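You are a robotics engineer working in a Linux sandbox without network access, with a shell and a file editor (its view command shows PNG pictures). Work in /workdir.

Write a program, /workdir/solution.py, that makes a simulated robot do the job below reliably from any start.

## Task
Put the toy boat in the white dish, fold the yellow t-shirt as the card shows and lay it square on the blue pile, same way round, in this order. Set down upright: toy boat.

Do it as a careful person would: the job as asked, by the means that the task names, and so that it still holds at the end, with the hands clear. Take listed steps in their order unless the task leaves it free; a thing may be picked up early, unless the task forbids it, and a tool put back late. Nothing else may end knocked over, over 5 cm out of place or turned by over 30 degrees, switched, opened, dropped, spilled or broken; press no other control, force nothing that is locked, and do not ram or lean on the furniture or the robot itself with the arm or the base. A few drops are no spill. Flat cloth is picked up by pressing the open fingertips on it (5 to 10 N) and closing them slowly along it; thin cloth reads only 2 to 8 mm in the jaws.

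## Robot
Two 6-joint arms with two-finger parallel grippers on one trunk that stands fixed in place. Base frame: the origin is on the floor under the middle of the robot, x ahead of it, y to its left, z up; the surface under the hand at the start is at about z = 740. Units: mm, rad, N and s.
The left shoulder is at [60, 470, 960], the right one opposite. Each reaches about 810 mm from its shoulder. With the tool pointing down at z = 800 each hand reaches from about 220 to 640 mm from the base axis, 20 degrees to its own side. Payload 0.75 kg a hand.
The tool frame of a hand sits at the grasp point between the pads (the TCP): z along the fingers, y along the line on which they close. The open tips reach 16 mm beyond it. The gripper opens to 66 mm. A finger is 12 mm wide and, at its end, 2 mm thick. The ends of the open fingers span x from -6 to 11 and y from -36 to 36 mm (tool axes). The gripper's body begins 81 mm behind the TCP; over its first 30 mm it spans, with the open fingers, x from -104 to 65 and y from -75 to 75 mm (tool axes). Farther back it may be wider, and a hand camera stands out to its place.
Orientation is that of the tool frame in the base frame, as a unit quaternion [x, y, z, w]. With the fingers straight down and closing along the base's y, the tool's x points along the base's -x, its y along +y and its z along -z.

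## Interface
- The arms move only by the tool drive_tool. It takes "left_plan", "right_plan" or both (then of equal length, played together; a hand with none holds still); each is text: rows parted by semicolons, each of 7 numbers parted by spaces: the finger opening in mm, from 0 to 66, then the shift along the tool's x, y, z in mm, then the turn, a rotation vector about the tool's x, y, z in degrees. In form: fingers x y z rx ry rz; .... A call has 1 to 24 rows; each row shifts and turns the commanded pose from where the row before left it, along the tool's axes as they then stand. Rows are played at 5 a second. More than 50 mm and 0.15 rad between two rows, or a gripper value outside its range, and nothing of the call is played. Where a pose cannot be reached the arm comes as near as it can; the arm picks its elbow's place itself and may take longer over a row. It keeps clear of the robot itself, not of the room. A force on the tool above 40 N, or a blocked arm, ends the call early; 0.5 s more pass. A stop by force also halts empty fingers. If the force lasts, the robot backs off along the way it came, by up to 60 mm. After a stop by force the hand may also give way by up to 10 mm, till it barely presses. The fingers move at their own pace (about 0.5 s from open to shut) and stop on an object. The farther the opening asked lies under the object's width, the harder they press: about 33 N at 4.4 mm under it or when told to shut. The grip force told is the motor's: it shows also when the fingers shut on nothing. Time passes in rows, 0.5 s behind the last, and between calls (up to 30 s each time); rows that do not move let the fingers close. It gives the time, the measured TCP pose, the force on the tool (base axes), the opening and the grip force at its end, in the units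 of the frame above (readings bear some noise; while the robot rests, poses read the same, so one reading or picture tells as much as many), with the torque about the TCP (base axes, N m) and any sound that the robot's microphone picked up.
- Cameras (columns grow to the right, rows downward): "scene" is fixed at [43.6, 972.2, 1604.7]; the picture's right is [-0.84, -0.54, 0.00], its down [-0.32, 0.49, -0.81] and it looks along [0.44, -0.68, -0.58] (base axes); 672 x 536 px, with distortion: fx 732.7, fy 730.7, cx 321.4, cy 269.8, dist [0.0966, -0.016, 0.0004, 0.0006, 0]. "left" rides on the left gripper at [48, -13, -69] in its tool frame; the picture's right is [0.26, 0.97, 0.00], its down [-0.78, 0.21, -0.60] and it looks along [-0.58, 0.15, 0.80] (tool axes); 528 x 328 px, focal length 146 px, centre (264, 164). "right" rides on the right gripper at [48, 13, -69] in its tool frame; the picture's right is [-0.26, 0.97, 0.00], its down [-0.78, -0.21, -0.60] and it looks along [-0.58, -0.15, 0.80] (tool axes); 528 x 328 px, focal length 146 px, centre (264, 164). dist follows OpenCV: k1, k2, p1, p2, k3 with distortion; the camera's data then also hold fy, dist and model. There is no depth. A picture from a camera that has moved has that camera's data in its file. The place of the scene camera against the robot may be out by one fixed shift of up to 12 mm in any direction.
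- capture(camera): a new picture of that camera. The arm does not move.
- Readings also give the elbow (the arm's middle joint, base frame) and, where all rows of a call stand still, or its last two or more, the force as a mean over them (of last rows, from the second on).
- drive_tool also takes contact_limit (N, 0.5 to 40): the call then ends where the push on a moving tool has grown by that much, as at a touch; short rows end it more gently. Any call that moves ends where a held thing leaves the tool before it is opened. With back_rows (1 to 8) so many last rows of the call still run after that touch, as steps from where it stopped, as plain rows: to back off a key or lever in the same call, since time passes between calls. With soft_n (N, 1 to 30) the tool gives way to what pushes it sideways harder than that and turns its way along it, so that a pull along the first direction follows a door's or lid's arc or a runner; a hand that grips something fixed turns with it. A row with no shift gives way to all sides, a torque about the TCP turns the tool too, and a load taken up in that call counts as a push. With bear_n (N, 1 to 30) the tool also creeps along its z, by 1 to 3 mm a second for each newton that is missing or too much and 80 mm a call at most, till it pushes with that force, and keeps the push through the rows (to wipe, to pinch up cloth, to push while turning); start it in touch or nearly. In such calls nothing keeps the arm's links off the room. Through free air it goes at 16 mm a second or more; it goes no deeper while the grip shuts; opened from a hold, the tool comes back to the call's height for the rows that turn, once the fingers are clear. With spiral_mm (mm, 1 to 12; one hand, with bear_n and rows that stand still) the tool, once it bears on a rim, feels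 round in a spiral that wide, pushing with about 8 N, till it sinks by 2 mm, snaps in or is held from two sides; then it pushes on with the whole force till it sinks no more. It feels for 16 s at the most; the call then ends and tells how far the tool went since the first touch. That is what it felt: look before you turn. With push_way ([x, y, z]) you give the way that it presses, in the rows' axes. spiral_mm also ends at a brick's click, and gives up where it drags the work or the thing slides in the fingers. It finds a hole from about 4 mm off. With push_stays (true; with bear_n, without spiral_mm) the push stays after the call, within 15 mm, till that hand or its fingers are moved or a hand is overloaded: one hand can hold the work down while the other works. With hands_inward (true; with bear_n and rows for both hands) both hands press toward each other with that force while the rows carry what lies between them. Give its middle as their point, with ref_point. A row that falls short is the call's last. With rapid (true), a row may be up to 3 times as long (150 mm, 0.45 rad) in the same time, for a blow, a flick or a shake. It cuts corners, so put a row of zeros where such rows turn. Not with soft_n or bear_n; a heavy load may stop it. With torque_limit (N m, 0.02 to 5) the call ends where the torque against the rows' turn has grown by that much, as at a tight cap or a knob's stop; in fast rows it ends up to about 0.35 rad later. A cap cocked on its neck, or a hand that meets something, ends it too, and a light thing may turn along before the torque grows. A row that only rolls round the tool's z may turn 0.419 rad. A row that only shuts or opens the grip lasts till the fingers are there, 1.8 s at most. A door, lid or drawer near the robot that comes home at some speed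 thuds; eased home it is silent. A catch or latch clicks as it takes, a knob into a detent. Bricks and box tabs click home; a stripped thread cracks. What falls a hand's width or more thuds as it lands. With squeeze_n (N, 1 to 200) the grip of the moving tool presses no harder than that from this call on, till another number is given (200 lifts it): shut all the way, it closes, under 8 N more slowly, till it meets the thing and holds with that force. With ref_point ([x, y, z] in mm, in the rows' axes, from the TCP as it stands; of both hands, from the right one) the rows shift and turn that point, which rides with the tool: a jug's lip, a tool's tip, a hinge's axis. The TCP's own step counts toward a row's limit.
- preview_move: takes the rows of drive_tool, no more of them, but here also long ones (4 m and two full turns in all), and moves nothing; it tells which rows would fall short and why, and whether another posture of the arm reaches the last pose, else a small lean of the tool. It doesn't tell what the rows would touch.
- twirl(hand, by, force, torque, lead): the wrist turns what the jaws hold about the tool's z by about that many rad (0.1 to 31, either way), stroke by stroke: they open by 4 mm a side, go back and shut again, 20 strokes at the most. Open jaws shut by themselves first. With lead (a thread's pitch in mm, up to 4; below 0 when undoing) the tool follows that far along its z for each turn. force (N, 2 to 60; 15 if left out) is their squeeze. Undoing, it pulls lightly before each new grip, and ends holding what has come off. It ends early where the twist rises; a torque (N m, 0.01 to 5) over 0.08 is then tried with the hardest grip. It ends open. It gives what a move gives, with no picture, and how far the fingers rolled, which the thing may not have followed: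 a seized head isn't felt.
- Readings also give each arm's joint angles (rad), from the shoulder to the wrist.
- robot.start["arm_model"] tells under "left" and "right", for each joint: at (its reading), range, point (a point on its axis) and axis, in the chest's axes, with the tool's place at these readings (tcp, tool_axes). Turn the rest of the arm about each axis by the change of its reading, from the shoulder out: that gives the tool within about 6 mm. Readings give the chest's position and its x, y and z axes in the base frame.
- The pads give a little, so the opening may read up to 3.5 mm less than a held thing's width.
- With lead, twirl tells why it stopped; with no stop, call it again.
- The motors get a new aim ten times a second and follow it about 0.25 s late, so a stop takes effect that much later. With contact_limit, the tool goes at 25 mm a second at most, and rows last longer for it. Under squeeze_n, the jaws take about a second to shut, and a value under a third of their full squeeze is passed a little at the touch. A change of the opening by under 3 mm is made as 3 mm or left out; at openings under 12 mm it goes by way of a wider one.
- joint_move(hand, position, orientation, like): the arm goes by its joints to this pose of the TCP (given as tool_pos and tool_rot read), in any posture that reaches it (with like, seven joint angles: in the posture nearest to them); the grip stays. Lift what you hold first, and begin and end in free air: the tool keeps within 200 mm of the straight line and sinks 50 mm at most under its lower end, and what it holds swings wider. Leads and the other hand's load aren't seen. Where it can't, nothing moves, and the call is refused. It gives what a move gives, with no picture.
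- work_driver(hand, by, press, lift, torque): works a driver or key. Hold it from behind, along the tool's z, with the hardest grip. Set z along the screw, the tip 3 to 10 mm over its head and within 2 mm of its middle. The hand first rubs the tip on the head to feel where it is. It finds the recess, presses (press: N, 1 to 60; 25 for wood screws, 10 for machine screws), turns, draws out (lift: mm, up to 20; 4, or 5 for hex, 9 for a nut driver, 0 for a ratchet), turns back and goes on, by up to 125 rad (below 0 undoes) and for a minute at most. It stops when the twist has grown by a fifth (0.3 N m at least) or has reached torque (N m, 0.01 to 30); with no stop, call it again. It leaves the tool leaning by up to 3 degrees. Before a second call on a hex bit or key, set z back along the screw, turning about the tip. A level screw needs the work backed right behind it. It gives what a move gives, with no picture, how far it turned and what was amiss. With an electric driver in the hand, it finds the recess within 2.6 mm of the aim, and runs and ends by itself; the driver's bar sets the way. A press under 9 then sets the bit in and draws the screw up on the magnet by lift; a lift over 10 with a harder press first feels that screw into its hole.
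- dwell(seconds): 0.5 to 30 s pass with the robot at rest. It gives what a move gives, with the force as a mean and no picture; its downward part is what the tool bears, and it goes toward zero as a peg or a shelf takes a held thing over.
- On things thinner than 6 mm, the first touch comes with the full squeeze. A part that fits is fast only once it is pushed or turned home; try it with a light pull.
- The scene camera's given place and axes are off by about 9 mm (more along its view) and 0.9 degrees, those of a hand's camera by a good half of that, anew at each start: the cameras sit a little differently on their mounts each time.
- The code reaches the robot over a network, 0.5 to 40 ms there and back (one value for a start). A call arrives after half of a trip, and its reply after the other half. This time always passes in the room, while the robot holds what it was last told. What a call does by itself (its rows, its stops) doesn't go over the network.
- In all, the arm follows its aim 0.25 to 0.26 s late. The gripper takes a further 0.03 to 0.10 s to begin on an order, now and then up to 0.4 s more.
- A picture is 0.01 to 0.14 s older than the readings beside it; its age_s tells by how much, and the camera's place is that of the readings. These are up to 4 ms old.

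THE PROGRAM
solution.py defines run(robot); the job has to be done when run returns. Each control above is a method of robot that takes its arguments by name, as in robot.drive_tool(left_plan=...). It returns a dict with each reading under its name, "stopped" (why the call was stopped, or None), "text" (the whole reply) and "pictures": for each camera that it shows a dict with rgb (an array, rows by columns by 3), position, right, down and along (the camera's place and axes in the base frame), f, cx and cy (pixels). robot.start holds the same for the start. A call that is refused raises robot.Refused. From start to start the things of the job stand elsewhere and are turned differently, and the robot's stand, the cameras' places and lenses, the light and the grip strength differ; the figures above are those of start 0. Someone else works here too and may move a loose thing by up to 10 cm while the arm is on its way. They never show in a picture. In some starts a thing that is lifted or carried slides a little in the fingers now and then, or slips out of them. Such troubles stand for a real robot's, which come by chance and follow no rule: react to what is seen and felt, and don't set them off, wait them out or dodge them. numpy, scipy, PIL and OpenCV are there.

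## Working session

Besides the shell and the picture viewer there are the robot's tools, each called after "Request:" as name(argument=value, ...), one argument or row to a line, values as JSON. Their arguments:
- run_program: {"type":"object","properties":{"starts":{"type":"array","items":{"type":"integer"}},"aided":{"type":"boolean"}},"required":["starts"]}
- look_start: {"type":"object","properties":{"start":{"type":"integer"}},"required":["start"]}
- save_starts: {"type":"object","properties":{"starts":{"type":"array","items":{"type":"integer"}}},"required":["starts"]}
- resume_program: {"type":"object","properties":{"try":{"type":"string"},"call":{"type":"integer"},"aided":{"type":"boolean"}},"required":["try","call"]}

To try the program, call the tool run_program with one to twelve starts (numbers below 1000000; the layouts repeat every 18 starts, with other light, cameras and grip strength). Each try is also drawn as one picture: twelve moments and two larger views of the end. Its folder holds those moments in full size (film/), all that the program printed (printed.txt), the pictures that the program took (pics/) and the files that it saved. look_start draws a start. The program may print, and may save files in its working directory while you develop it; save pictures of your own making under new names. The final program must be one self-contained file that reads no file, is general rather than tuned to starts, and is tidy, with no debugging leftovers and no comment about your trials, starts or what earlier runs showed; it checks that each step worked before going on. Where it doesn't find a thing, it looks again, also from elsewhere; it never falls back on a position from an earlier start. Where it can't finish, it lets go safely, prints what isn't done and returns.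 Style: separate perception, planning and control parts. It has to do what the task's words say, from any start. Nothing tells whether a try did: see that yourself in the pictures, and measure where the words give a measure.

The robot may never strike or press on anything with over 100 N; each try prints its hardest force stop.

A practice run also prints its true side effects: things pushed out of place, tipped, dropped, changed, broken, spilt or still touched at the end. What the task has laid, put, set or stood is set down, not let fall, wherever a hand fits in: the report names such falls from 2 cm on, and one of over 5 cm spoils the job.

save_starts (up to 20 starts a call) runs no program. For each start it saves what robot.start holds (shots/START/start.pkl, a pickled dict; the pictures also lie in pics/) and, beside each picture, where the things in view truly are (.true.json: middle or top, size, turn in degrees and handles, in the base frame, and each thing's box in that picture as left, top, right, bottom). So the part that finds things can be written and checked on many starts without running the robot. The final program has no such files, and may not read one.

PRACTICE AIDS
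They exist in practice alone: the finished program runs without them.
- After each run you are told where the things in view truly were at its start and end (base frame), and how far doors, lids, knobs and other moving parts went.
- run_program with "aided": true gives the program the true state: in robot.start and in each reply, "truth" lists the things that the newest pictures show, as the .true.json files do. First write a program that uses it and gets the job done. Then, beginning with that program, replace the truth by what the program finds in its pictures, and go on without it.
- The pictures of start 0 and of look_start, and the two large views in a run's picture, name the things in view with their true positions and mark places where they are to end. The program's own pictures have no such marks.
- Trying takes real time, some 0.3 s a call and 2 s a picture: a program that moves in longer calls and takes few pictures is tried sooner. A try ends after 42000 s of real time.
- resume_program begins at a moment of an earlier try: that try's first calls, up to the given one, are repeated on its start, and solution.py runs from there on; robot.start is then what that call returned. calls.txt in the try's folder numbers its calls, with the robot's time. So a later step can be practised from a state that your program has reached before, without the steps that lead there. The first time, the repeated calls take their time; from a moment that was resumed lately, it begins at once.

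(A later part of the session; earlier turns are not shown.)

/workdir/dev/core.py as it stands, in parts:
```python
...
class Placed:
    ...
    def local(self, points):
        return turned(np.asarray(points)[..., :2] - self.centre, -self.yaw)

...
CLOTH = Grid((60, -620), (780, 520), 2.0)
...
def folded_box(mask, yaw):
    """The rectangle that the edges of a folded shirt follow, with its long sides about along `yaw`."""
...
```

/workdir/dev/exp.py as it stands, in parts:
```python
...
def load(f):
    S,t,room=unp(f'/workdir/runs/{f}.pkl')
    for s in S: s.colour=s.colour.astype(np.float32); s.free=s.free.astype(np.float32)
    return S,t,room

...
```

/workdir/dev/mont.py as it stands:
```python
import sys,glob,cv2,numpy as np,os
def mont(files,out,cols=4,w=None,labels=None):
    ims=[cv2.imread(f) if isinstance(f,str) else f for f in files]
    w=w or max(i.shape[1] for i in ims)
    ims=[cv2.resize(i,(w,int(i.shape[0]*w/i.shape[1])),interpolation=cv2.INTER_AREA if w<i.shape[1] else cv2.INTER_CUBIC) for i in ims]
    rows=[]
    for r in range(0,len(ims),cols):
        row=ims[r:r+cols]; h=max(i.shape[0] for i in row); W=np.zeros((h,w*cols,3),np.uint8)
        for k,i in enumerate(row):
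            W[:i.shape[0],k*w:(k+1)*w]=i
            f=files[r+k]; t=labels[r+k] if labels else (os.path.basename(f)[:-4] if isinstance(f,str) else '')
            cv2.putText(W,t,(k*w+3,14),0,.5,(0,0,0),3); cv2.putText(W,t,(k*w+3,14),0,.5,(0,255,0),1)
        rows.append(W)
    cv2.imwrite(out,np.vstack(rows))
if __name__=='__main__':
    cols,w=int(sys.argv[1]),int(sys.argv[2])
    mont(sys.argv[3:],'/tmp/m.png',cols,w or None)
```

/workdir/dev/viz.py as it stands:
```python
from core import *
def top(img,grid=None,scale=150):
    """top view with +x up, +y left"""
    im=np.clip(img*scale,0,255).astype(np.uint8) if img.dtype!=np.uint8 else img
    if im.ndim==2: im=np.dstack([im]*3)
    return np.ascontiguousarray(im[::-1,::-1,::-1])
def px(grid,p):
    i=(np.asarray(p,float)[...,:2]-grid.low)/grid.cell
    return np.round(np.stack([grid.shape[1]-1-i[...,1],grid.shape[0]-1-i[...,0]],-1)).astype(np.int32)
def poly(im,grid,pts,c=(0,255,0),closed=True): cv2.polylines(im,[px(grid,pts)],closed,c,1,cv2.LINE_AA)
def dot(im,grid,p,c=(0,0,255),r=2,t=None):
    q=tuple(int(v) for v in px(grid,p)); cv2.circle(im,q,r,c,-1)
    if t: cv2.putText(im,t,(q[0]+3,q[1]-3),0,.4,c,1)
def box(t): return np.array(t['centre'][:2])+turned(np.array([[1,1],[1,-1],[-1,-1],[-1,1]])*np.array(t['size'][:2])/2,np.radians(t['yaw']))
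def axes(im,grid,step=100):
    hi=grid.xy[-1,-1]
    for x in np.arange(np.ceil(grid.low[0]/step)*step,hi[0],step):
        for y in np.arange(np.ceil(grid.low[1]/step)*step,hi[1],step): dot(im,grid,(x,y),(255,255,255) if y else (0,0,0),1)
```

```bash
cd /workdir/dev && cat > t93.py <<'E'
from fin import *
np.set_printoptions(precision=0,suppress=True,linewidth=220)
D=pickle.load(open('att.pkl','rb')); A=[]
def ed(P,f,u):
    L=f.local(P); v=L[np.abs(L[:,0]-u)<6,1]; return np.array([v.max(initial=0),v.min(initial=0)])
def en(P,f,v):
    L=f.local(P); u=L[np.abs(L[:,1]-v)<6,0]; return np.array([u.min(initial=99),u.max(initial=0)])
for o in D:
    f,p=o['frame'],o['pile']; P0,P1,P2=(CLOTH.xy[o[k]] for k in('m0','m1','m2')); b=folded_box(o['m2'],p.yaw); c=p.local(o['collar']) if o['collar'] is not None else np.full(2,np.nan)
    row=np.concatenate([ed(P0,f,90),ed(P0,f,230),ed(P0,f,400),ed(P1,f,190),[en(P1,f,60)[1],en(P1,f,-60)[1]],c,ed(P2,p,65),ed(P2,p,10),ed(P2,p,-75),[en(P2,p,60)[0],en(P2,p,-60)[0]],[np.degrees(b.yaw-p.yaw)]])
    print('%-9s'%o['name'],'strip',row[:6],'fold',row[6:10],'collar',row[10:12],'sides',row[12:18],'end',row[18:20],row[20:])
    if abs(p.local(b.centre)[1])<25 and o['name'][:3] not in('148','166','163'): A.append((o['name'],row))
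for sel in (lambda n:n<'156',lambda n:n>='156'):
    X=np.array([r for n,r in A if sel(n)]); print(len(X),np.nanmedian(X,0)); print('  ',np.nanstd(X,0))
E
python3 t93.py; grep -h "pile \[\[" ../runs/036_*/out.txt | awk '{print $NF}' | tr '\n' ' '
```

```text
144.223   strip [ 103. -108.   91.  -93.   77.  -81.] fold [  79. -113.  228.  217.] collar [88. 13.] sides [  94.  -90.   99. -101.   91. -101.] end [-115. -121.] [4.]
145.222   strip [ 82. -93.  74. -91.  80. -77.] fold [ 80. -96. 221. 222.] collar [86. 17.] sides [ 94. -79.  91. -91.  87. -86.] end [-107. -113.] [1.]
146.233   strip [ 96. -93.  79. -88.  75. -80.] fold [ 91. -97. 212. 225.] collar [102.  21.] sides [ 102.  -77.  102. -105.  100.  -93.] end [ -88. -103.] [0.]
147.262   strip [ 79. -92.  72. -83.  73. -60.] fold [ 86. -87. 214. 218.] collar [ 84. -18.] sides [ 74. -96.  73. -96.  68. -87.] end [-100. -116.] [-0.]
148.216   strip [112. -94.  84. -96.  83. -69.] fold [  78. -110.  219.  219.] collar [111. -20.] sides [  91.  -92.   76.  -96.   59. -101.] end [-76. -97.] [8.]
148.624   strip [ 97. -94.  83. -94.  75. -66.] fold [ 93. -96. 207. 219.] collar [nan nan] sides [  76.  -96.   80. -107.   84.  -98.] end [ -94. -122.] [-5.]
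148.1013  strip [ 97. -92.  89. -94.  60. -83.] fold [108. -95. 220. 248.] collar [nan nan] sides [ 60. -24.  89. -82. 104. -73.] end [-167. -147.] [-4.]
148.1603  strip [ 86. -93.  83. -88.  71. -63.] fold [ 92. -80. 197. 217.] collar [nan nan] sides [  45.  -93.   60. -111.   71.  -96.] end [-102. -129.] [-11.]
149.228   strip [ 91. -89.  84. -90.  72. -71.] fold [  82. -102.  229.  219.] collar [92. 34.] sides [ 98. -71.  97. -96.  90. -91.] end [-109. -100.] [5.]
150.223   strip [ 92. -95.  84. -92.  78. -79.] fold [  84. -103.  221.  211.] collar [83. 24.] sides [ 97. -86.  98. -91.  88. -91.] end [-110. -103.] [2.]
151.242   strip [ 98. -89.  82. -88.  74. -77.] fold [  81. -116.  227.  214.] collar [74.  7.] sides [  97.  -74.  103. -103.  109.  -86.] end [-116. -125.] [-7.]
151.501   strip [110. -89.  86. -96.  67. -80.] fold [  93. -112.  228.  213.] collar [77. 28.] sides [  92.  -63.  104.  -84.   95. -104.] end [-124. -101.] [9.]
152.255   strip [ 106. -102.   80.  -96.   79.  -69.] fold [  95. -106.  213.  212.] collar [71. 35.] sides [  98.  -81.  103.  -96.  104. -100.] end [-116. -112.] [3.]
153.235   strip [102. -98.  91. -94.  74. -76.] fold [  88. -106.  207.  204.] collar [79. 49.] sides [102. -60. 109. -76. 102. -91.] end [-116.  -88.] [6.]
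153.533   strip [ 94. -90.  91. -87.  71. -81.] fold [  80. -109.  223.  212.] collar [86. 65.] sides [162. -12. 168. -20. 172. -14.] end [-108.   99.] [-2.]
154.223   strip [ 77. -95.  81. -86.  81. -71.] fold [ 74. -94. 224. 222.] collar [75. 26.] sides [ 93. -78.  89. -87.  80. -83.] end [-114. -118.] [2.]
154.506   strip [  94. -153.   87. -118.   82.  -86.] fold [  83. -102.  222.  217.] collar [76. -8.] sides [ 97. -94.  92. -90.  88. -88.] end [-114. -110.] [1.]
155.248   strip [ 97. -94.  87. -88.  64. -64.] fold [  66. -114.  233.  219.] collar [70. 23.] sides [ 94. -80.  97. -88.  86. -87.] end [-118. -122.] [4.]
155.806   strip [ 91. -88.  88. -79.  79. -60.] fold [ 84. -92. 210. 213.] collar [77.  5.] sides [ 89. -81.  90. -86.  87. -85.] end [-109. -112.] [2.]
156.225   strip [ 93. -91.  91. -93.  78. -68.] fold [ 92. -92. 208. 222.] collar [85.  0.] sides [ 97. -94.  94. -95.  94. -87.] end [-102. -113.] [-1.]
157.224   strip [ 98. -95.  94. -90.  90. -81.] fold [  87. -105.  223.  220.] collar [106.  16.] sides [ 100. -107.   98. -110.   93.  -94.] end [-106. -106.] [-3.]
158.234   strip [ 92. -95.  79. -92.  80. -72.] fold [ 90. -91. 210. 223.] collar [ 97. -24.] sides [  90. -106.   94. -112.   91.  -93.] end [ -96. -129.] [-5.]
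158.470   strip [  98. -101.   80.  -96.   78.  -77.] fold [  87. -103.  220.  222.] collar [ 90. -41.] sides [  77. -107.   84. -110.   95.  -99.] end [ -89. -115.] [-7.]
158.704   strip [ 93. -94.  86. -94.  84. -80.] fold [  86. -103.  213.  215.] collar [83. 18.] sides [ 97. -88.  97. -92.  94. -85.] end [ -93. -104.] [-0.]
160.318   strip [ 98. -93.  75. -95.  76. -69.] fold [  87. -111.  218.  220.] collar [60. 15.] sides [ 99. -96. 112. -99. 103. -95.] end [-119. -115.] [2.]
160.631   strip [ 97. -95.  70. -91.  81. -79.] fold [  78. -105.  223.  210.] collar [96.  4.] sides [ 94. -87.  91. -89.  90. -95.] end [-113. -105.] [2.]
161.432   strip [ 84. -91.  84. -88.  81. -77.] fold [  76. -102.  219.  210.] collar [100.  22.] sides [103. -71. 101. -85.  96. -82.] end [ -97. -100.] [3.]
162.266   strip [ 84. -92.  83. -88.  77. -74.] fold [ 81. -97. 217. 217.] collar [109.  14.] sides [ 93. -83.  92. -87.  85. -92.] end [-99. -93.] [4.]
163.237   strip [  98. -180.   90.  -97.   77.  -79.] fold [  86. -103.  216.  205.] collar [ 83. -10.] sides [  95.  -86.   94. -101.   90.  -90.] end [-102. -111.] [1.]
163.602   strip [  92. -181.   90. -101.   80.  -84.] fold [ 88. -97. 227. 231.] collar [100. -62.] sides [  30. -154.   30. -156.   33. -149.] end [ 99. -95.] [-2.]
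165.236   strip [ 93. -95.  88. -88.  78. -71.] fold [ 89. -92. 213. 226.] collar [98. -9.] sides [  78. -102.   80.  -93.   84.  -88.] end [ -89. -109.] [-3.]
166.321   strip [ 85. -92.  89. -90.  71. -56.] fold [  96. -102.  228.  229.] collar [78. -3.] sides [  85.  -96.   92.  -96.   90. -102.] end [-124. -118.] [2.]
166.536   strip [102. -97.  94. -95.  83. -64.] fold [ 112. -107.  233.  230.] collar [92. 24.] sides [  95.  -87.  102.  -89.  104. -110.] end [-126. -116.] [5.]
166.1162  strip [100. -99.  98. -94.  83. -77.] fold [  94. -107.  217.  225.] collar [ 84. -52.] sides [ 107. -106.  103. -109.   83. -104.] end [ -91. -122.] [3.]
167.225   strip [ 88. -95.  86. -81.  76. -55.] fold [ 80. -93. 224. 220.] collar [94. 18.] sides [ 88. -91.  86. -96.  85. -86.] end [ -95. -108.] [0.]
14 [  95.  -93.   84.  -90.   76.  -77.   83. -103.  222.  217.   78.   22.   96.  -80.   97.  -91.   89.  -89. -114. -112.    2.]
   [ 9. 16.  6.  9.  5.  8.  7.  9.  8.  5.  8. 17.  7. 10.  9.  8. 10.  6.  8. 10.  3.]
11 [  93.  -95.   84.  -91.   78.  -74.   87. -102.  218.  220.   96.   14.   94.  -94.   94.  -95.   93.  -92.  -97. -108.   -0.]
   [ 5.  3.  7.  4.  4.  7.  5.  6.  5.  5. 13. 19.  8. 11.  8.  9.  5.  5.  9.  9.  3.]
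813.0 812.0 812.0 812.0 812.0 823.0 820.0 821.0 818.0 814.0 811.0 811.0 814.0 813.0 831.0 831.0 817.0 815.0 815.0 818.0 815.0 814.0 814.0 817.0 812.0 810.0 810.0 810.0 811.0 811.0 814.0 815.0 815.0 815.0 815.0 814.0 814.0 814.0 817.0 821.0 818.0 817.0 817.0 815.0 813.0 813.0 810.0 810.0 
```

```bash
cd /workdir/dev; ls; wc -l src/*; cat src/p55_clothplan.py
```

```text
__pycache__
att.pkl
boats.pkl
bot.py
build.py
cl.py
core.py
core_old.py
e1.py
e2.py
e3.py
e31.py
e32.py
e33.py
e_.py
ed.py
exp.py
feat.pkl
fin.py
final.py
fitm.py
fm.py
fold1.py
fr.py
fric.py
fric2.py
fz.py
harness.py
heaps.pkl
hm.py
hm2.py
kin.py
lay1.py
lint.py
mm.py
mock.py
mont.py
o.sh
piles.pkl
pl.py
pst.py
pst2.py
pst3.py
rnd.py
rooms.pkl
rooms.py
rooms2.pkl
rs.py
sfm.py
shots.py
src
src_026
src_028
src_029
src_030
src_031
src_032
src_033
src_034
src_035
src_036
src_037
src_041
src_tmp
st
sv.py
t1.py
t10.py
t11.py
t12.py
t13.py
t14.py
t15.py
t16.py
t17.py
t18.py
t19.py
t2.py
t20.py
t21.py
t22.py
t23.py
t24.py
t25.py
t26.py
t27.py
t28.py
t29.py
t3.py
t30.py
t31.py
t32.py
t33.py
t34.py
t35.py
t36.py
t37.py
t38.py
t39.py
t4.py
t40.py
t41.py
t5.py
t50.py
t51.py
t52.py
t53.py
t54.py
t55.py
t56.py
t6.py
t60.py
t61.py
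t62.py
t63.py
t64.py
t65.py
t7.py
t70.py
t71.py
t72.py
t73.py
t74.py
t75.py
t76.py
t77.py
t78.py
t8.py
t80.py
t81.py
t82.py
t83.py
t84.py
t85.py
t86.py
t87.py
t88.py
t89.py
t9.py
t90.py
t91.py
t92.py
t93.py
tcal.py
tmos.py
truth_037.txt
truth_041.txt
viz.py
w.sh
    34 src/p00_head.py
   226 src/p10_kin.py
   160 src/p20_control.py
   111 src/p30_calib.py
   119 src/p40_see.py
   216 src/p45_find.py
   207 src/p47_shirt.py
   248 src/p50_plan.py
   265 src/p55_clothplan.py
   221 src/p60_job.py
   164 src/p70_cloth.py
   148 src/p75_spread.py
   124 src/p80_fold.py
   230 src/p85_stack.py
  2473 total
# ======================================================================================
# Planning: where the shirt is laid
# ======================================================================================

PINCH_REACH = 720.0
EDGE_INSET = 12.0
FOLD_AT = 218.0
PULL = 105.0
HEAP_AREA = 45000.0
ROUNDED_EDGE = np.array([5.0, 12.0])
NEAT_EDGE, NEAT_OVERHANG, NEAT_TURN = 25.0, 15.0, 0.16
SHIRT_FOOTPRINT = traced([(0, 52), (45, 135), (110, 222), (190, 195), (180, 158), (430, 156), (430, -156),
                          (180, -158), (190, -195), (110, -222), (45, -135), (0, -52)], 30)
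STRIP_FOOTPRINT = traced([(15, 55), (45, 85), (430, 90), (440, 0), (430, -158), (45, -135), (15, -55)], 30)
STRIP_REACHES = [("left", (420, 70), 672), ("right", (420, -70), 695), ("right", (385, -146), 705)]


def spare_reach(hand, tips):
    """How much farther from its shoulder the hand could bring its fingertips; less so close to the trunk."""
    tips = np.asarray(tips)
    height = tips[..., 2] - TABLE_Z
    most = np.interp(height, [0, 50, 160, 260, 360, 460, 520], [722, 752, 778, 778, 768, 740, 718])
    cramped = np.maximum(270 - 0.3 * height - tips[..., 0], 0) * (tips[..., 2] < TRUNK_TOP)
    return most - 1.7 * cramped - norm(tips[..., :2] - SHOULDER[hand][:2])


def shift_into_reach(tips):
    """The same small shift added to all of {hand: point}, so that the hands get there."""
    shift = np.zeros(3)
    for _ in range(20):
        for hand, tip in tips.items():
            spare = spare_reach(hand, tip + shift)
            shift[:2] -= 0.5 * min(spare, 0) * unit(spare_reach(hand, tip + shift + np.eye(2, 3)) - spare)
            shift[0] += max(215 - (tip + shift)[0], 0) * (tip[2] < TRUNK_TOP + 20)
    return {hand: tip + shift for hand, tip in tips.items()}


def free_table(room):
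    """For each cell of the ROOM grid, how far cloth lying there is from harm."""
    return np.minimum.reduce([room.pile.distance(ROOM.xy), room.dish.distance(ROOM.xy) - 12,
                              room.card.distance(ROOM.xy) - 10, ROOM.depth(ROOM.fill(room.table)) + 30,
                              ROOM.xy[..., 0] - TRUNK_FACE])


def margins(room, origins, yaw, footprint, reaches):
    """For each origin, the room to spare round a footprint and in the (hand, point, distance) reaches."""
    spare = [ROOM.sample(free_table(room), origins[:, None] + turned(footprint, yaw), -100.0).min(axis=1)]
    spare += [most - norm(origins + turned(point, yaw) - SHOULDER[hand][:2]) for hand, point, most in reaches]
    return -10 * np.logaddexp.reduce(-np.array(spare) / 10)


def best_frame(room, grid, yaws, footprint, reaches):
    """Of the frames with an origin on the grid and one of the yaws (degrees), the one with most to spare, and how much."""
    origins, yaws = grid.xy.reshape(-1, 2), np.radians(yaws)
    spare = np.array([margins(room, origins, yaw, footprint, reaches) for yaw in yaws])
    best_yaw, best_origin = np.unravel_index(spare.argmax(), spare.shape)
    print('best_frame', origins[best_origin], np.degrees(yaws[best_yaw]), spare.max())  #DBG
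    return Frame(origins[best_origin], yaws[best_yaw]), spare.max()


def plan_open_lay(room):
    """Where a shirt that hangs from two tips first touches the table; it is laid from there along -u."""
    footprint = traced([(-350, 250), (-290, 250), (-240, 175), (-90, 175), (-90, -175), (-240, -175),
                        (-290, -250), (-350, -250)], 30)
    return best_frame(room, Grid((480, -340), (660, 0), 10), np.arange(-15, 31, 5), footprint,
                      [("left", (0, 200), 735), ("right", (0, -200), 735),
                       ("left", (-110, 150), 690), ("right", (-110, -150), 690)])[0]


def plan_hem_swap(room):
    """Where the hem is put down so that either hand reaches either corner; u points away from the body."""
    footprint = traced([(20, 170), (20, -170), (-250, -170), (-250, 170), (20, 170)], 30)
    return best_frame(room, Grid((340, -140), (460, 60), 10), np.arange(70, 101, 5), footprint,
                      [(hand, (0, v), PINCH_REACH) for hand in HANDS for v in (-150, 150)] + [("left", (-180, 150), 750)])[0]


def plan_sleeve_grasps(cloth, room, outward, hung_upright, luck):
    """The two tips of the cloth that are likeliest its sleeves: sharp, far apart and away from the hem.

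    A heap's largest lobe is rather the collar. Laid down, a shirt has what hung lowest farthest `outward`:
    the hem if it `hung_upright`, or lies long and ends broad; else a sleeve. `luck` varies the choice.
    """
    tips, hem, ahead = cloth.tips(0.06), cloth.stitched_edge(), cloth.points @ outward
    if len(tips) < 2:
        return None
    points = np.array([tip for tip, _, _ in tips])
    worth = np.array([450 * sharpness + luck() for _, _, sharpness in tips])
    share = (points @ outward - ahead.min()) / np.ptp(ahead)
    if CLOTH.area(cloth.mask) < HEAP_AREA:
        worth[np.argmin([np.sum(norm(cloth.points - point) < 100) for point in points])] -= 125
    elif hung_upright:
        worth += np.interp(share, [0, 0.3, 0.55, 0.72], [0, 130, 130, -400])
    else:
        breadth = np.ptp(cloth.points[ahead > ahead.max() - 60] @ left_of(outward))
        worth += share * (520 - np.interp(np.ptp(ahead), [250, 350], [0, 450]) - np.interp(breadth, [130, 210], [0, 270]))
        if len(hem):
            worth += np.interp(len(hem), [15, 45], [0, 1.6]) * np.minimum(cKDTree(hem).query(points)[0], 200)

    def score(pair):
        left, right = points[list(pair)]
        return worth[list(pair)].sum() + norm(left - right) + 0.1 * (left - right)[1]

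    for pair in sorted(itertools.permutations(range(len(tips)), 2), key=score, reverse=True):
        grasps = {hand: off_the_things(room, Grasp(points[k] + direction(tips[k][1]) * 16, tips[k][1]))
                  for hand, k in zip(HANDS, pair)}
        if None not in grasps.values() and takeable(room, grasps):
            return grasps
    return None


def plan_hem_grasps(cloth, room, frame, face_up):
    """The hem's corners, each for the hand that has to hold it if the shirt is to be laid face down; or None."""
    corners = {}
    for hand in HANDS:
        side = MIRROR[hand] if face_up else -MIRROR[hand]
        outward = frame.yaw + side * np.pi / 4
        gap = norm(cloth.points - frame.world((LENGTH, side * HALF_WIDTH)))
        if gap.min() > 90:
            return None
        corners[hand] = Grasp(cloth.farthest(direction(outward), gap < gap.min() + 72, 24), outward + np.pi)
    grasps = {hand: off_the_things(room, corner) for hand, corner in corners.items()}
    plausible = 1.6 * HALF_WIDTH < norm(corners["left"].point - corners["right"].point) < 2.08 * HALF_WIDTH
    return grasps if plausible and None not in grasps.values() else None


def takeable(room, grasps):
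    """Whether both hands can pinch at their grasps at once, without crossing."""
    apart = grasps["left"].point - grasps["right"].point
    return (all(norm(grasp.point - SHOULDER[hand][:2]) < PINCH_REACH for hand, grasp in grasps.items())
            and apart[1] > -80 and norm(apart) > 140 and pinch_poses(room, grasps, TABLE_Z) is not None)


def fold_line(u):
    """How far from the shirt's middle its sides are folded in. The hem's half is narrower, to stay hidden."""
    return np.interp(u, [150, 420], [93, 80])


def folded_in(point):
    """Where a pinched point of the shirt's side has to be taken, with what the pinch and the bend use up."""
    u, v = point
    return np.array([u - 2, np.sign(v) * (fold_line(u) - 26 - 0.44 * (abs(v) - fold_line(u)))])


def plan_strip(room, frame, sleeve):
    """Where to draw the shirt by its left side, so that both hands reach what the later folds need.

    A long pull is best, as it unrolls a right sleeve that lies tucked under.
    """
    shifts = Grid((-40, 0), (70, 150), 5).xy.reshape(-1, 2)
    best, best_score = frame, -np.inf
    for turn in np.radians(np.arange(-6, 11, 2)):
        pulls = shifts[(np.abs(shifts[:, 0]) <= 10 + 0.6 * shifts[:, 1]) & (shifts[:, 1] + turn * LENGTH >= 0)]
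        origins, yaw = frame.world(pulls), frame.yaw + turn
        hem_down = spare_reach("left", at_height(origins + turned((40, 66), yaw), TABLE_Z + 44))
        off_dish = room.dish.distance(origins[:, None] + turned(SIDE_SEAM + (20, 0), yaw)).min(axis=1) - 8
        off_trunk = [(origins[:, 0] - 235) / 3, (origins[:, 0] + turned(sleeve, yaw)[0] - 212) / 1.5]
        spares = [margins(room, origins, yaw, STRIP_FOOTPRINT, STRIP_REACHES), hem_down / 2, off_dish, *off_trunk]
        score = np.minimum(spares, 0).sum(axis=0) - np.abs(pulls - (0, PULL)) @ (0.05, 0.2) - 40 * abs(turn)
        if score.max() > best_score:
            best, best_score = Frame(origins[score.argmax()], yaw), score.max()
    print('strip', frame, frame.local(best.centre), round(np.degrees(best.yaw - frame.yaw)), round(best_score))  #DBG
    return best


def hem_path(frame, tip, yaw):
    """Points that take a pinched corner of the hem over toward the collar.

    Jaws that close across the strip leave a loop of slack, so such a hand stops earlier.
    """
    start, v = frame.local(tip)
    end = 2 * (FOLD_AT + 16 + 30 * np.cos(yaw - frame.yaw) ** 2) - start
    share, heights = np.array([0.04, 0.2, 0.45, 0.68, 0.88, 1.0]), np.array([30, 80, 112, 112, 76, 44])
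    return np.column_stack([frame.world([(start + (end - start) * t, v) for t in share]), TABLE_Z + heights])


def plan_fold_grasps(cloth, package):
    """Where the hands take the package by its fold: near enough to the sides to catch the flaps as well."""
    local, grasps = package.local(cloth.points), {}
    for hand in HANDS:
        side = -MIRROR[hand]
        v = side * (np.percentile(side * local[np.abs(local[:, 0] - package.size[0] / 2 + 45) < 15, 1], 99) - 23)
        u = local[np.abs(local[:, 1] - v) < 8, 0].max() - 19
        grasps[hand] = Grasp(package.world((u, v)), package.yaw + np.pi, package.yaw - side * np.pi / 2)
    return grasps


def laying_paths(collar, holds):
    """For each hand, the (u, v, height) on the pile that lay the package down taut, collar first.

    It hangs from `holds`, {hand: point}, with the collar straight under their middle.
    """
    frame = Frame(collar, heading(sum(holds.values()) / 2 - collar))
    grips = {hand: frame.local(point) + (6, -4 * MIRROR[hand]) for hand, point in holds.items()}
    far_end = 55 + np.mean([length for length, _ in grips.values()]) / 2
    paths = {}
    for hand, (length, v) in grips.items():
        first, last = far_end - 9, far_end - length
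        paths[hand] = np.array([(first + 6, v, length + 36), (first, v, length + 4), ((first + last) / 2, v, length / 2 + 12),
                                (last + 16, v, 44), (last, v, 20)])
    return paths


def over_pile(pile, points):
    return np.concatenate([pile.world(points[..., :2]), PILE_TOP + points[..., 2:]], axis=-1)


def drawn_in(pile, paths):
    """The laying paths, begun nearer where the left hand would have to roll so far that cloth works out of its jaws."""
    by = np.clip(norm((over_pile(pile, paths["left"][0]) - SHOULDER["left"])[:2]) - 695, 0, 42)
    return {hand: np.vstack([path[:2] - by * np.array([(1, 0, 0.6), (1, 0, 1)]), path[2:]]) for hand, path in paths.items()}


def plan_pile_place(pile, paths):
    """The pile, shifted to its right as far as it takes for both hands to follow their paths over it."""
    for aside in np.arange(0.0, 240.0, 4.0):
        place = pile._replace(centre=pile.world((0, -aside)))
        if all(spare_reach(hand, over_pile(place, path)).min() >= 0 for hand, path in paths.items()):
            return place
    raise Trouble("the pile is out of reach")


def pushing_poses(pile, place):
    """First and last pose of two spread fingertips that push the pile sideways to a place, and square with it."""
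    way = np.sign(pile.local(place.centre)[1])
    axes = tool_axes(place.yaw - np.pi / 2, -0.35 * way)
    touch = -way * (place.size[1] / 2 + 11)
    return [tip_pose(at_height(point, TABLE_Z + 13), axes)
            for point in (pile.world((4, touch - 26 * way)), place.world((4, touch + 4 * way)))]


def overhang(cloth, package):
    """How far anything sticks out of a folded shirt's box, or over the line that most of a side follows."""
    sides = np.array([[cloth.edge(package, u, side) for u in np.linspace(-0.42, 0.3, 25) * package.size[0]] for side in (1, -1)])
    return max(package.distance(cloth.points).max(), *(sides.max(axis=1) - np.median(sides, axis=1)))


def worst_flaw(cloth, collar, pile):
    """What is least neat about a shirt on the pile: (its share of what the task allows, what it is)."""
    package = folded_box(cloth.mask, pile.yaw)
    target = Box(pile.world((3, 0)), pile.yaw, pile.size + ROUNDED_EDGE)
    edges = target.distance(along_sides(package, 0).mean(axis=0))
    sides = cloth.depth(target.world([(u, side * target.size[1] / 2) for u in range(-70, 61, 10) for side in (1, -1)]))
    front_up = collar is not None and len(cloth.emblem) > 20 and package.local(cloth.emblem)[:, 0].mean() < 0
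    off_middle = abs((collar - package.centre) @ left_of(direction(pile.yaw))) if front_up else np.inf
    flaws = [(np.abs(package.size - target.size).max() / NEAT_EDGE, "it is not the size of the others"),
             (max(*np.abs(edges), *sides, *(-0.6 * sides)) / NEAT_EDGE, "its edges are not on the pile's"),
             (abs(package.yaw - pile.yaw) / NEAT_TURN, "it doesn't lie square on the pile"),
             (overhang(cloth, package) / NEAT_OVERHANG, "something sticks out"),
             (off_middle / NEAT_EDGE, "its collar doesn't show in the middle")]
    print('  size', package.size - target.size, 'edges', edges, 'sides', sides.min(), sides.max(), 'neck', collar is not None and package.local(collar), np.array([f[0] * 100 for f in flaws]))  #DBG
    return max(flaws)


def plan_flat_lay(room):
    """The shirt's frame for folding: the hands must reach its hem, also once it has been drawn to the left."""
    def plan(pull):
        offset = pull * direction(1.3)
        return best_frame(room, Grid((200, -420), (330, -200), 6), np.arange(16, 44, 3),
                          np.vstack([SHIRT_FOOTPRINT, STRIP_FOOTPRINT + offset]),
                          [("left", (10, 146), 725), ("left", (415, 140), PINCH_REACH), ("right", (420, -146), PINCH_REACH)]
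                          + [(hand, offset + point, most + 25) for hand, point, most in STRIP_REACHES])

    return max(map(plan, (110, 80, 50)), key=lambda option: min(option[1], 5))[0]
```

```bash
cd /workdir/dev; cat src/p85_stack.py
```

```text
# ======================================================================================
# The job: onto the pile
# ======================================================================================

BOTH_FLAPS = 6.0


class Stacker:
    """Turns the folded shirt over onto the pile.

    A pile that the right hand can't reach is slid nearer for that time; `home` is where it stood.
    """

    def __init__(self, bench, hands):
        self.bench, self.hands, self.arms = bench, hands, bench.arms
        self.home = None

    def view(self, box):
        return [shot for u in (-50, 45) for shot in self.bench.look({"left": at_height(box.world((u, 0)), PILE_TOP)}, 390, box.yaw)]

    def find_pile(self, covered=False):
        """Measures the pile from straight above, with the yellow shirt if that covers it."""
        pile = self.bench.room.pile
        for _ in range(3):
            shots = self.view(pile)
            mask = blue_mask(shots, PILE_TOP - 6)
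            if covered:
                mask |= yellow_mask(shots, PILE_TOP + 16) & (pile.distance(CLOTH.xy) < 60)
            if CLOTH.area(largest(mask)) < 15000:
                raise Trouble("the pile can't be seen")
            seen, pile = pile, folded_box(largest(mask), pile.yaw)
            print('pile', pile, DBG.R.truth.get('folded blue t-shirt', {}).get('centre'), DBG.R.truth.get('folded blue t-shirt', {}).get('yaw'))  #DBG
            if norm(seen.centre - pile.centre) < 20:
                break
        self.bench.room = self.bench.room._replace(pile=pile)

    def push_pile(self, place):
        """Slides the pile sideways along the table."""
        arms, room = self.arms, self.bench.room
        self.home = self.home or room.pile
        first, last = pushing_poses(room.pile, place)
        self.bench.travel({"left": moved(first, UP * 90)}, {"left": OPEN})
        arms.move(Leg({"left": moved(first, UP * 6)}, step=25))
        arms.settle(["left"], tries=1)
        arms.move(Leg({"left": first}), Leg({"left": last}, step=10))
        print('pushed', room.pile.local(place.centre), arms.tip('left') - tip_of(last), arms.force['left'])  #DBG
        back = moved(last, unit(first.p - last.p) * 26)
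        arms.move(Leg({"left": back}, step=20), Leg({"left": moved(back, UP * 100)}))
        self.bench.room = room._replace(pile=place)

    def fetch_pile(self, paths, covered=False):
        self.find_pile(covered)
        for _ in range(3):
            pile = self.bench.room.pile
            place = plan_pile_place(pile, paths)
            if norm(place.centre - pile.centre) < 7:
                return
            self.push_pile(place._replace(centre=place.world((0, -10))))
            self.find_pile(covered)

    def return_pile(self):
        for slack in (15, 30):
            if self.home is not None and abs(self.bench.room.pile.local(self.home.centre)[1]) > slack:
                self.push_pile(self.home)
                self.find_pile(covered=True)

    def take_fold(self, package, grasps):
        """Pinches the fold; a hand that has only the outer layer takes it again, farther in.

        Gives where the hands hold it: the thicker pinch has gathered more of the package's length.
        """
        hands, opening = self.hands, self.arms.opening
        for again in (True, True, False):
            hands.pinch(grasps, 60)
            hands.carry(hands.shift(UP * 30, 12))
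            print('fold held', self.arms.opening)  #DBG
            thin = [hand for hand in HANDS if opening[hand] < BOTH_FLAPS]
            if not (thin and again):
                gathered = {hand: np.clip(2.3 * (opening[hand] - opening[other(hand)]), -5, 5) for hand in HANDS}
                return {hand: inside(grasps[hand], gathered[hand]).point for hand in HANDS}
            hands.carry(hands.shift(-UP * 26, 12))
            hands.release(thin, opening=50)
            grasps = {hand: grasp._replace(point=grasp.point + turned((-5, 10 * MIRROR[hand]), package.yaw) * (hand in thin))
                      for hand, grasp in grasps.items()}

    def turn_over(self, frame, package, grasps):
        """Lifts the package by its fold, and lays it collar first so that its underside comes up."""
        hands = self.hands
        self.fetch_pile(laying_paths(frame.centre, {hand: grasp.point for hand, grasp in grasps.items()}))
        pile = self.bench.room.pile
        paths = drawn_in(pile, laying_paths(frame.centre, self.take_fold(package, grasps)))
        (first, _, height), span = (paths["left"][0] + paths["right"][0]) / 2, (paths["left"] - paths["right"])[0, 1]
        hands.carry(hands.pair(package, 0, span, TABLE_Z + height - 45, 22), hands.pair(package, -30, span, PILE_TOP + height, 22))
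        print('hanging', self.arms.opening); DBG.stage('hang')  #DBG
        hands.carry(hands.pair(pile, first - 20, span, PILE_TOP + height + 20, 34),
                    hands.leg({hand: over_pile(pile, paths[hand][0]) for hand in HANDS}, 12))
        trim = hands.true_up()
        DBG.scene('over'); DBG.stage('ov')  #DBG
        for k, (step, share) in enumerate(((12, 1.0), (22, 0.7), (22, 0.3), (14, 0.0)), 1):
            hands.carry(hands.leg({hand: over_pile(pile, paths[hand][k]) + share * trim[hand] for hand in HANDS}, step))
            DBG.stage('lay')  #DBG
            print('  lay', *[self.arms.tip(h) - over_pile(pile, paths[h][k]) for h in HANDS])  #DBG
        self.arms.settle(HANDS, 5.0, 1)
        print('laid', *[(self.arms.tip(h) - hands.tips[h], self.arms.opening[h]) for h in HANDS])  #DBG
        hands.release(opening=24, away=dict.fromkeys(HANDS, turned((-14, 0), pile.yaw)))

    def pat(self):
        """Presses the shirt smooth with spread fingertips; between presses they rise high, as the stretched arm sags."""
        pile = self.bench.room.pile
        poses = [tip_pose(at_height(pile.world((u, v * (-1) ** row)), PILE_TOP + 9), tool_axes(pile.yaw))
                 for row, u in enumerate((55, 15, -22, -56, -88)) for v in (43, -43)]
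        self.bench.travel({"left": moved(poses[0], UP * 85)}, {"left": 50.0})
        for pose in poses:
            above = {"left": moved(pose, UP * 85)}
            self.arms.move(Leg(above), Leg(), Leg({"left": pose}, step=22), Leg(rows=2), Leg(above, step=30))

    def inspect(self):
        """The shirt on the pile, and the middle of its collar."""
        pile = self.bench.room.pile
        shots = self.view(pile)
        cloth = Cloth(shots, self.bench.room, PILE_TOP + 16)
        DBG.show('pile', cloth, [], [traced(np.vstack([b.corners(), b.corners()[:1]])) for b in (pile,)])  #DBG
        return cloth, find_collar(shots, pile, PILE_TOP + 16)

    def draw_collar(self, collar, aside):
        """Draws the shirt's top layer sideways by the shoulder that leads."""
        hands, pile = self.hands, self.bench.room.pile
        shoulder = collar + turned((-34, np.copysign(62, aside)), pile.yaw)
        hands.pinch({"left": Grasp(shoulder, pile.yaw + np.pi)}, 26, PILE_TOP + 4)
        hands.carry(hands.shift(UP * 14, 8), hands.shift(at_height(turned((0.2 * abs(aside), aside + 3), pile.yaw), 0), 8))
        self.arms.settle(["left"], tries=1)
        hands.release(opening=20)

    def neaten(self):
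        """Smooths the shirt and brings its collar to the middle; gives the worst flaw that is left."""
        pile = self.bench.room.pile
        for again in (True, False):
            self.pat()
            cloth, collar = self.inspect()
            flaw = worst_flaw(cloth, collar, pile)
            if again and DBG.neaten(self, collar): continue  #DBG
            if not again or collar is None or flaw[0] < 0.6 or abs(pile.local(collar)[1]) < 13:
                return flaw
            self.draw_collar(collar, np.clip(-0.85 * pile.local(collar)[1], -24, 24))

    def unfold(self):
        """Lifts the folded shirt off the pile by both shoulders, and lays it out face down."""
        self.fetch_pile({hand: np.array([(115, -60 * MIRROR[hand], TABLE_Z - PILE_TOP)]) for hand in HANDS}, covered=True)
        hands, pile, (cloth, _) = self.hands, self.bench.room.pile, self.inspect()
        spreader = Spreader(self.bench, hands)
        hands.pinch({hand: Grasp(cloth.farthest(turned((1, -MIRROR[hand]), pile.yaw), band=30), pile.yaw + np.pi)
                     for hand in HANDS}, z=PILE_TOP + 4)
        span = hands.span() + 10
        hands.carry(hands.shift(at_height(turned((-70, 0), pile.yaw), 160)), hands.shift(at_height(turned((-40, 0), pile.yaw), 140)))
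        spreader.hang_up(span)
        spreader.lay_open(span)

    def clear(self):
        """Takes the shirt off the pile, in an orderly way if it lies there whole."""
        hands = self.hands
        for orderly in (True, False, False, False):
            pile = self.bench.room.pile
            yellow = CLOTH.depth(yellow_mask(self.view(pile), PILE_TOP + 10)) > 14
            on_pile = yellow & (pile.distance(CLOTH.xy) < -22)
            if not on_pile.any():
                break
            try:
                if orderly and CLOTH.area(on_pile) > 10000:
                    self.unfold()
                else:
                    point = CLOTH.xy.reshape(-1, 2)[CLOTH.depth(on_pile).argmax()]
                    hands.pinch({"left": Grasp(point, pile.yaw + np.pi)}, 36, PILE_TOP)
                    hands.carry(hands.shift(UP * 120, 25), hands.leg({"left": at_height(pile.world((0, -40)), TABLE_Z + 470)}))
            except Mishap as mishap:
                print("Trying again:", mishap)
            hands.put_down()
        self.find_pile()
        self.return_pile()


# ======================================================================================
# The whole job
# ======================================================================================

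PATIENCE_S = 1500.0


def fold_and_stack(bench, boat_job):
    """Spreads, folds and stacks the shirt. Starts over until it is neat, at first with a margin for what isn't seen."""
    hands = ClothHands(bench)
    stacker = Stacker(bench, hands)
    try:
        while True:
            try:
                frame = Spreader(bench, hands).run()
                boat_job.run()
                stacker.turn_over(*Folder(bench, hands, frame).run())
                share, flaw = stacker.neaten()
            except Mishap as mishap:
                share, flaw = np.inf, str(mishap)
                hands.put_down()
            share = DBG.judge(share, flaw)  #DBG
            if share <= np.interp(bench.arms.time / PATIENCE_S, [0.4, 1.0], [0.72, 1.0]):
                return
            if bench.arms.time > PATIENCE_S:
                raise Trouble(flaw)
            print("Folding the shirt again:", flaw)
            stacker.clear()
    finally:
        hands.put_down()
        stacker.return_pile()


def run(robot):
    bench = Bench(robot)
    DBG.bench = bench  #DBG
    undone = "the toy boat is not in the dish and the t-shirt is not folded"
    try:
        boat_job = BoatJob(bench, bench.survey())
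        DBG.surveyed()  #DBG
        boat_job.run()
        undone = "the t-shirt does not lie neatly on the pile"
        fold_and_stack(bench, boat_job)
        undone = "the toy boat does not stand in the dish"
        boat_job.check()
        print("Done.")
    except (Trouble, robot.Refused) as trouble:
        print(f"Not done: {undone} ({trouble}).")
        DBG.trace()  #DBG
    bench.withdraw()
```

```bash
cd /workdir/dev; cat src/p80_fold.py
```

```text
# ======================================================================================
# The job: folding the shirt
# ======================================================================================

HANDS_APART = 126.0
STRIP_SIDE = np.array([(u, fold_line(u)) for u in range(60, 401, 20)])
STRIP_ENDS = np.vstack([COLLAR, HEM[np.abs(HEM[:, 1]) < 60]])
RIGHT_OUTLINE = np.vstack([STRIP_ENDS, mirrored(SHOULDER_SEAM), mirrored(SIDE_SEAM)])
LEFT_OUTLINE = np.vstack([STRIP_ENDS, STRIP_SIDE])
STRIP_OUTLINE = np.vstack([LEFT_OUTLINE, mirrored(STRIP_SIDE)])


class Folder:
    """Folds the face-down shirt: both sides in, then the hem to the collar. Side 1 is left, -1 right."""

    def __init__(self, bench, hands, frame):
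        self.bench, self.hands, self.frame = bench, hands, frame
        self.cloth = None

    def view(self, u):
        return self.bench.look({"right": at_height(self.frame.world((u, 0)), TABLE_Z)}, 400, self.frame.yaw)

    def look(self, outline):
        """Sees the cloth afresh, and finds the shirt's frame by the part of its outline that should show."""
        self.cloth = Cloth(self.view(90) + self.view(340), self.bench.room, TABLE_Z + 10)
        self.frame = self.cloth.fit(outline, self.frame)
        print('frame', self.frame.centre, round(np.degrees(self.frame.yaw), 1), round(self.cloth.agreement(outline, self.frame), 2), ' '.join('%d:%d/%d' % (u, self.cloth.edge(self.frame, u, 1), self.cloth.edge(self.frame, u, -1)) for u in range(40, 440, 40)))  #DBG
        DBG.show('fold', self.cloth, [], [self.frame.world(outline), self.frame.world(STRIP_OUTLINE)])  #DBG
        if self.cloth.agreement(outline, self.frame, 18.0) < 0.6:
            raise Mishap("the shirt has lost its shape")

    def corner(self, side):
        return self.frame.local(self.cloth.farthest(turned((1, side), self.frame.yaw), band=26))

    def sleeve(self, side, u, onto=None):
        """The outermost place on a sleeve, about at u, that the fingers can get at, and draw `onto` a new frame."""
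        rim = self.cloth.points[np.abs(self.cloth.depth(self.cloth.points) - EDGE_INSET) < 2]
        local = self.frame.local(rim[(rim[:, 0] > 215) & (self.bench.room.pile.distance(rim) > 36)])
        local = local[(onto or self.frame).world(local)[:, 0] > 210]
        return local[np.argmax(side * local[:, 1] - 0.012 * (local[:, 0] - u) ** 2)]

    def bulge(self, side, first, last):
        """How far the cloth sticks out most over a fold line between two u, and where to take it there."""
        over, u = max((self.cloth.edge(self.frame, u, side) - fold_line(u), u) for u in range(first, last + 1, 15))
        return over, np.array([u, side * (fold_line(u) + over - EDGE_INSET)])

    def seam(self, side, u):
        return np.array([u, side * (self.cloth.edge(self.frame, u, side) - EDGE_INSET)])

    def turn_in(self, points, onto=None, slack=(0, 0)):
        """Folds one side over, holding it at {hand: point}.

        The shirt is first drawn `onto` a new frame. `slack` leads from the points to where they would lie in flat cloth.
        """
        hands, frame, room = self.hands, self.frame, self.bench.room
        side = np.sign(next(iter(points.values()))[1])
        hands.pinch({hand: Grasp(frame.world(point), frame.yaw - side * np.pi / 2) for hand, point in points.items()})
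        hands.straighten()
        if onto is not None:
            self.frame = frame = onto
            ends = {hand: frame.world(point - (0, 6)) for hand, point in points.items()}
            high = min(thing.distance(end) for thing in (room.pile, room.dish) for end in ends.values()) < 26
            hands.carry(hands.shift(UP * (55 if high else 15), 20),
                        hands.leg({hand: at_height(end, TABLE_Z + (62 if high else 25)) for hand, end in ends.items()}, 16))
        flat = {hand: point + slack for hand, point in points.items()}
        ends = shift_into_reach({hand: at_height(frame.world(folded_in(point)), TABLE_Z + 13) for hand, point in flat.items()})
        print('turn in', points, {hand: (folded_in(point), frame.local(ends[hand]) - folded_in(point)) for hand, point in flat.items()})  #DBG
        hands.carry(hands.arc(ends, {hand: max(0.72 * (abs(v) - fold_line(u)), 45) for hand, (u, v) in flat.items()}))
        hands.release(opening=24, away=dict.fromkeys(points, turned((0, -10 * side), frame.yaw)))

    def sides(self):
        """The left side with both hands; the right, which only the right hand reaches, in two goes."""
        self.look(FLAT_OUTLINE)
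        strip = plan_strip(self.bench.room, self.frame, self.sleeve(1, 130))
        self.turn_in({"right": self.sleeve(1, 130, strip), "left": self.corner(1)}, strip, slack=(0, -12))
        self.look(RIGHT_OUTLINE)
        self.turn_in({"right": self.seam(-1, 385)}, slack=(0, 6))
        self.look(LEFT_OUTLINE)
        self.turn_in({"right": self.sleeve(-1, 165)}, slack=(-20, -33))

    def trim(self):
        """Rolls in what still sticks out over a fold line."""
        self.look(STRIP_OUTLINE)
        for _ in range(3):
            over, point = max((self.bulge(side, 70, 415) for side in (1, -1)), key=lambda bulge: bulge[0])
            if over < 20:
                return
            print('trim', over, point)  #DBG
            self.turn_in({nearest_hand(self.frame.world(folded_in(point))): point})
            self.look(STRIP_OUTLINE)

    def hem(self):
        """Rolls the hem's half over the collar's, low and taut so that it lies down smooth."""
        hands, frame = self.hands, self.frame
        left, right = self.corner(1) - (2, 6), self.corner(-1)
        right[1] -= np.clip(HANDS_APART - (left - right)[1], 0, 12)
        print('hem', left, right)  #DBG
        grasps = {hand: Grasp(frame.world(corner), frame.yaw + np.pi - MIRROR[hand] * 0.6, frame.yaw + MIRROR[hand] * 1.2)
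                  for hand, corner in zip(HANDS, (left, right))}
        hands.pinch(eased(self.bench.room, grasps, frame.yaw + np.pi), 44, spared=-direction(frame.yaw))
        paths = {hand: hem_path(frame, hands.tips[hand], yaw_of(hands.axes[hand])) for hand in HANDS}
        hands.carry(*(hands.leg(shift_into_reach({hand: paths[hand][k] for hand in HANDS}), step)
                      for k, step in enumerate((15, 25, 25, 25, 20, 12))))
        DBG.scene('hemdown')  #DBG
        hands.release(opening=24, away=dict.fromkeys(HANDS, turned((-8, 0), frame.yaw)))

    def package(self):
        """The shirt's frame, its folded box, which points from the collar to the fold, and the grasps to lift it by."""
        cloth = Cloth(self.view(50) + self.view(150), self.bench.room, TABLE_Z + 16)
        box = folded_box(cloth.mask, self.frame.yaw)
        grasps = plan_fold_grasps(cloth, box)
        print('package', box, round(np.degrees(box.yaw - self.frame.yaw), 1), [self.frame.local(g.point) for g in grasps.values()])  #DBG
        DBG.show('package', cloth, [g.point for g in grasps.values()], [traced(np.vstack([box.corners(), box.corners()[:1]]))])  #DBG
        if np.abs(box.size - self.bench.room.pile.size - (-15, 10)).max() > 45:
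            raise Mishap("the shirt has not folded to the right size")
        return self.frame, box, grasps

    def run(self):
        self.sides()
        self.trim()
        self.hem()
        return self.package()
```

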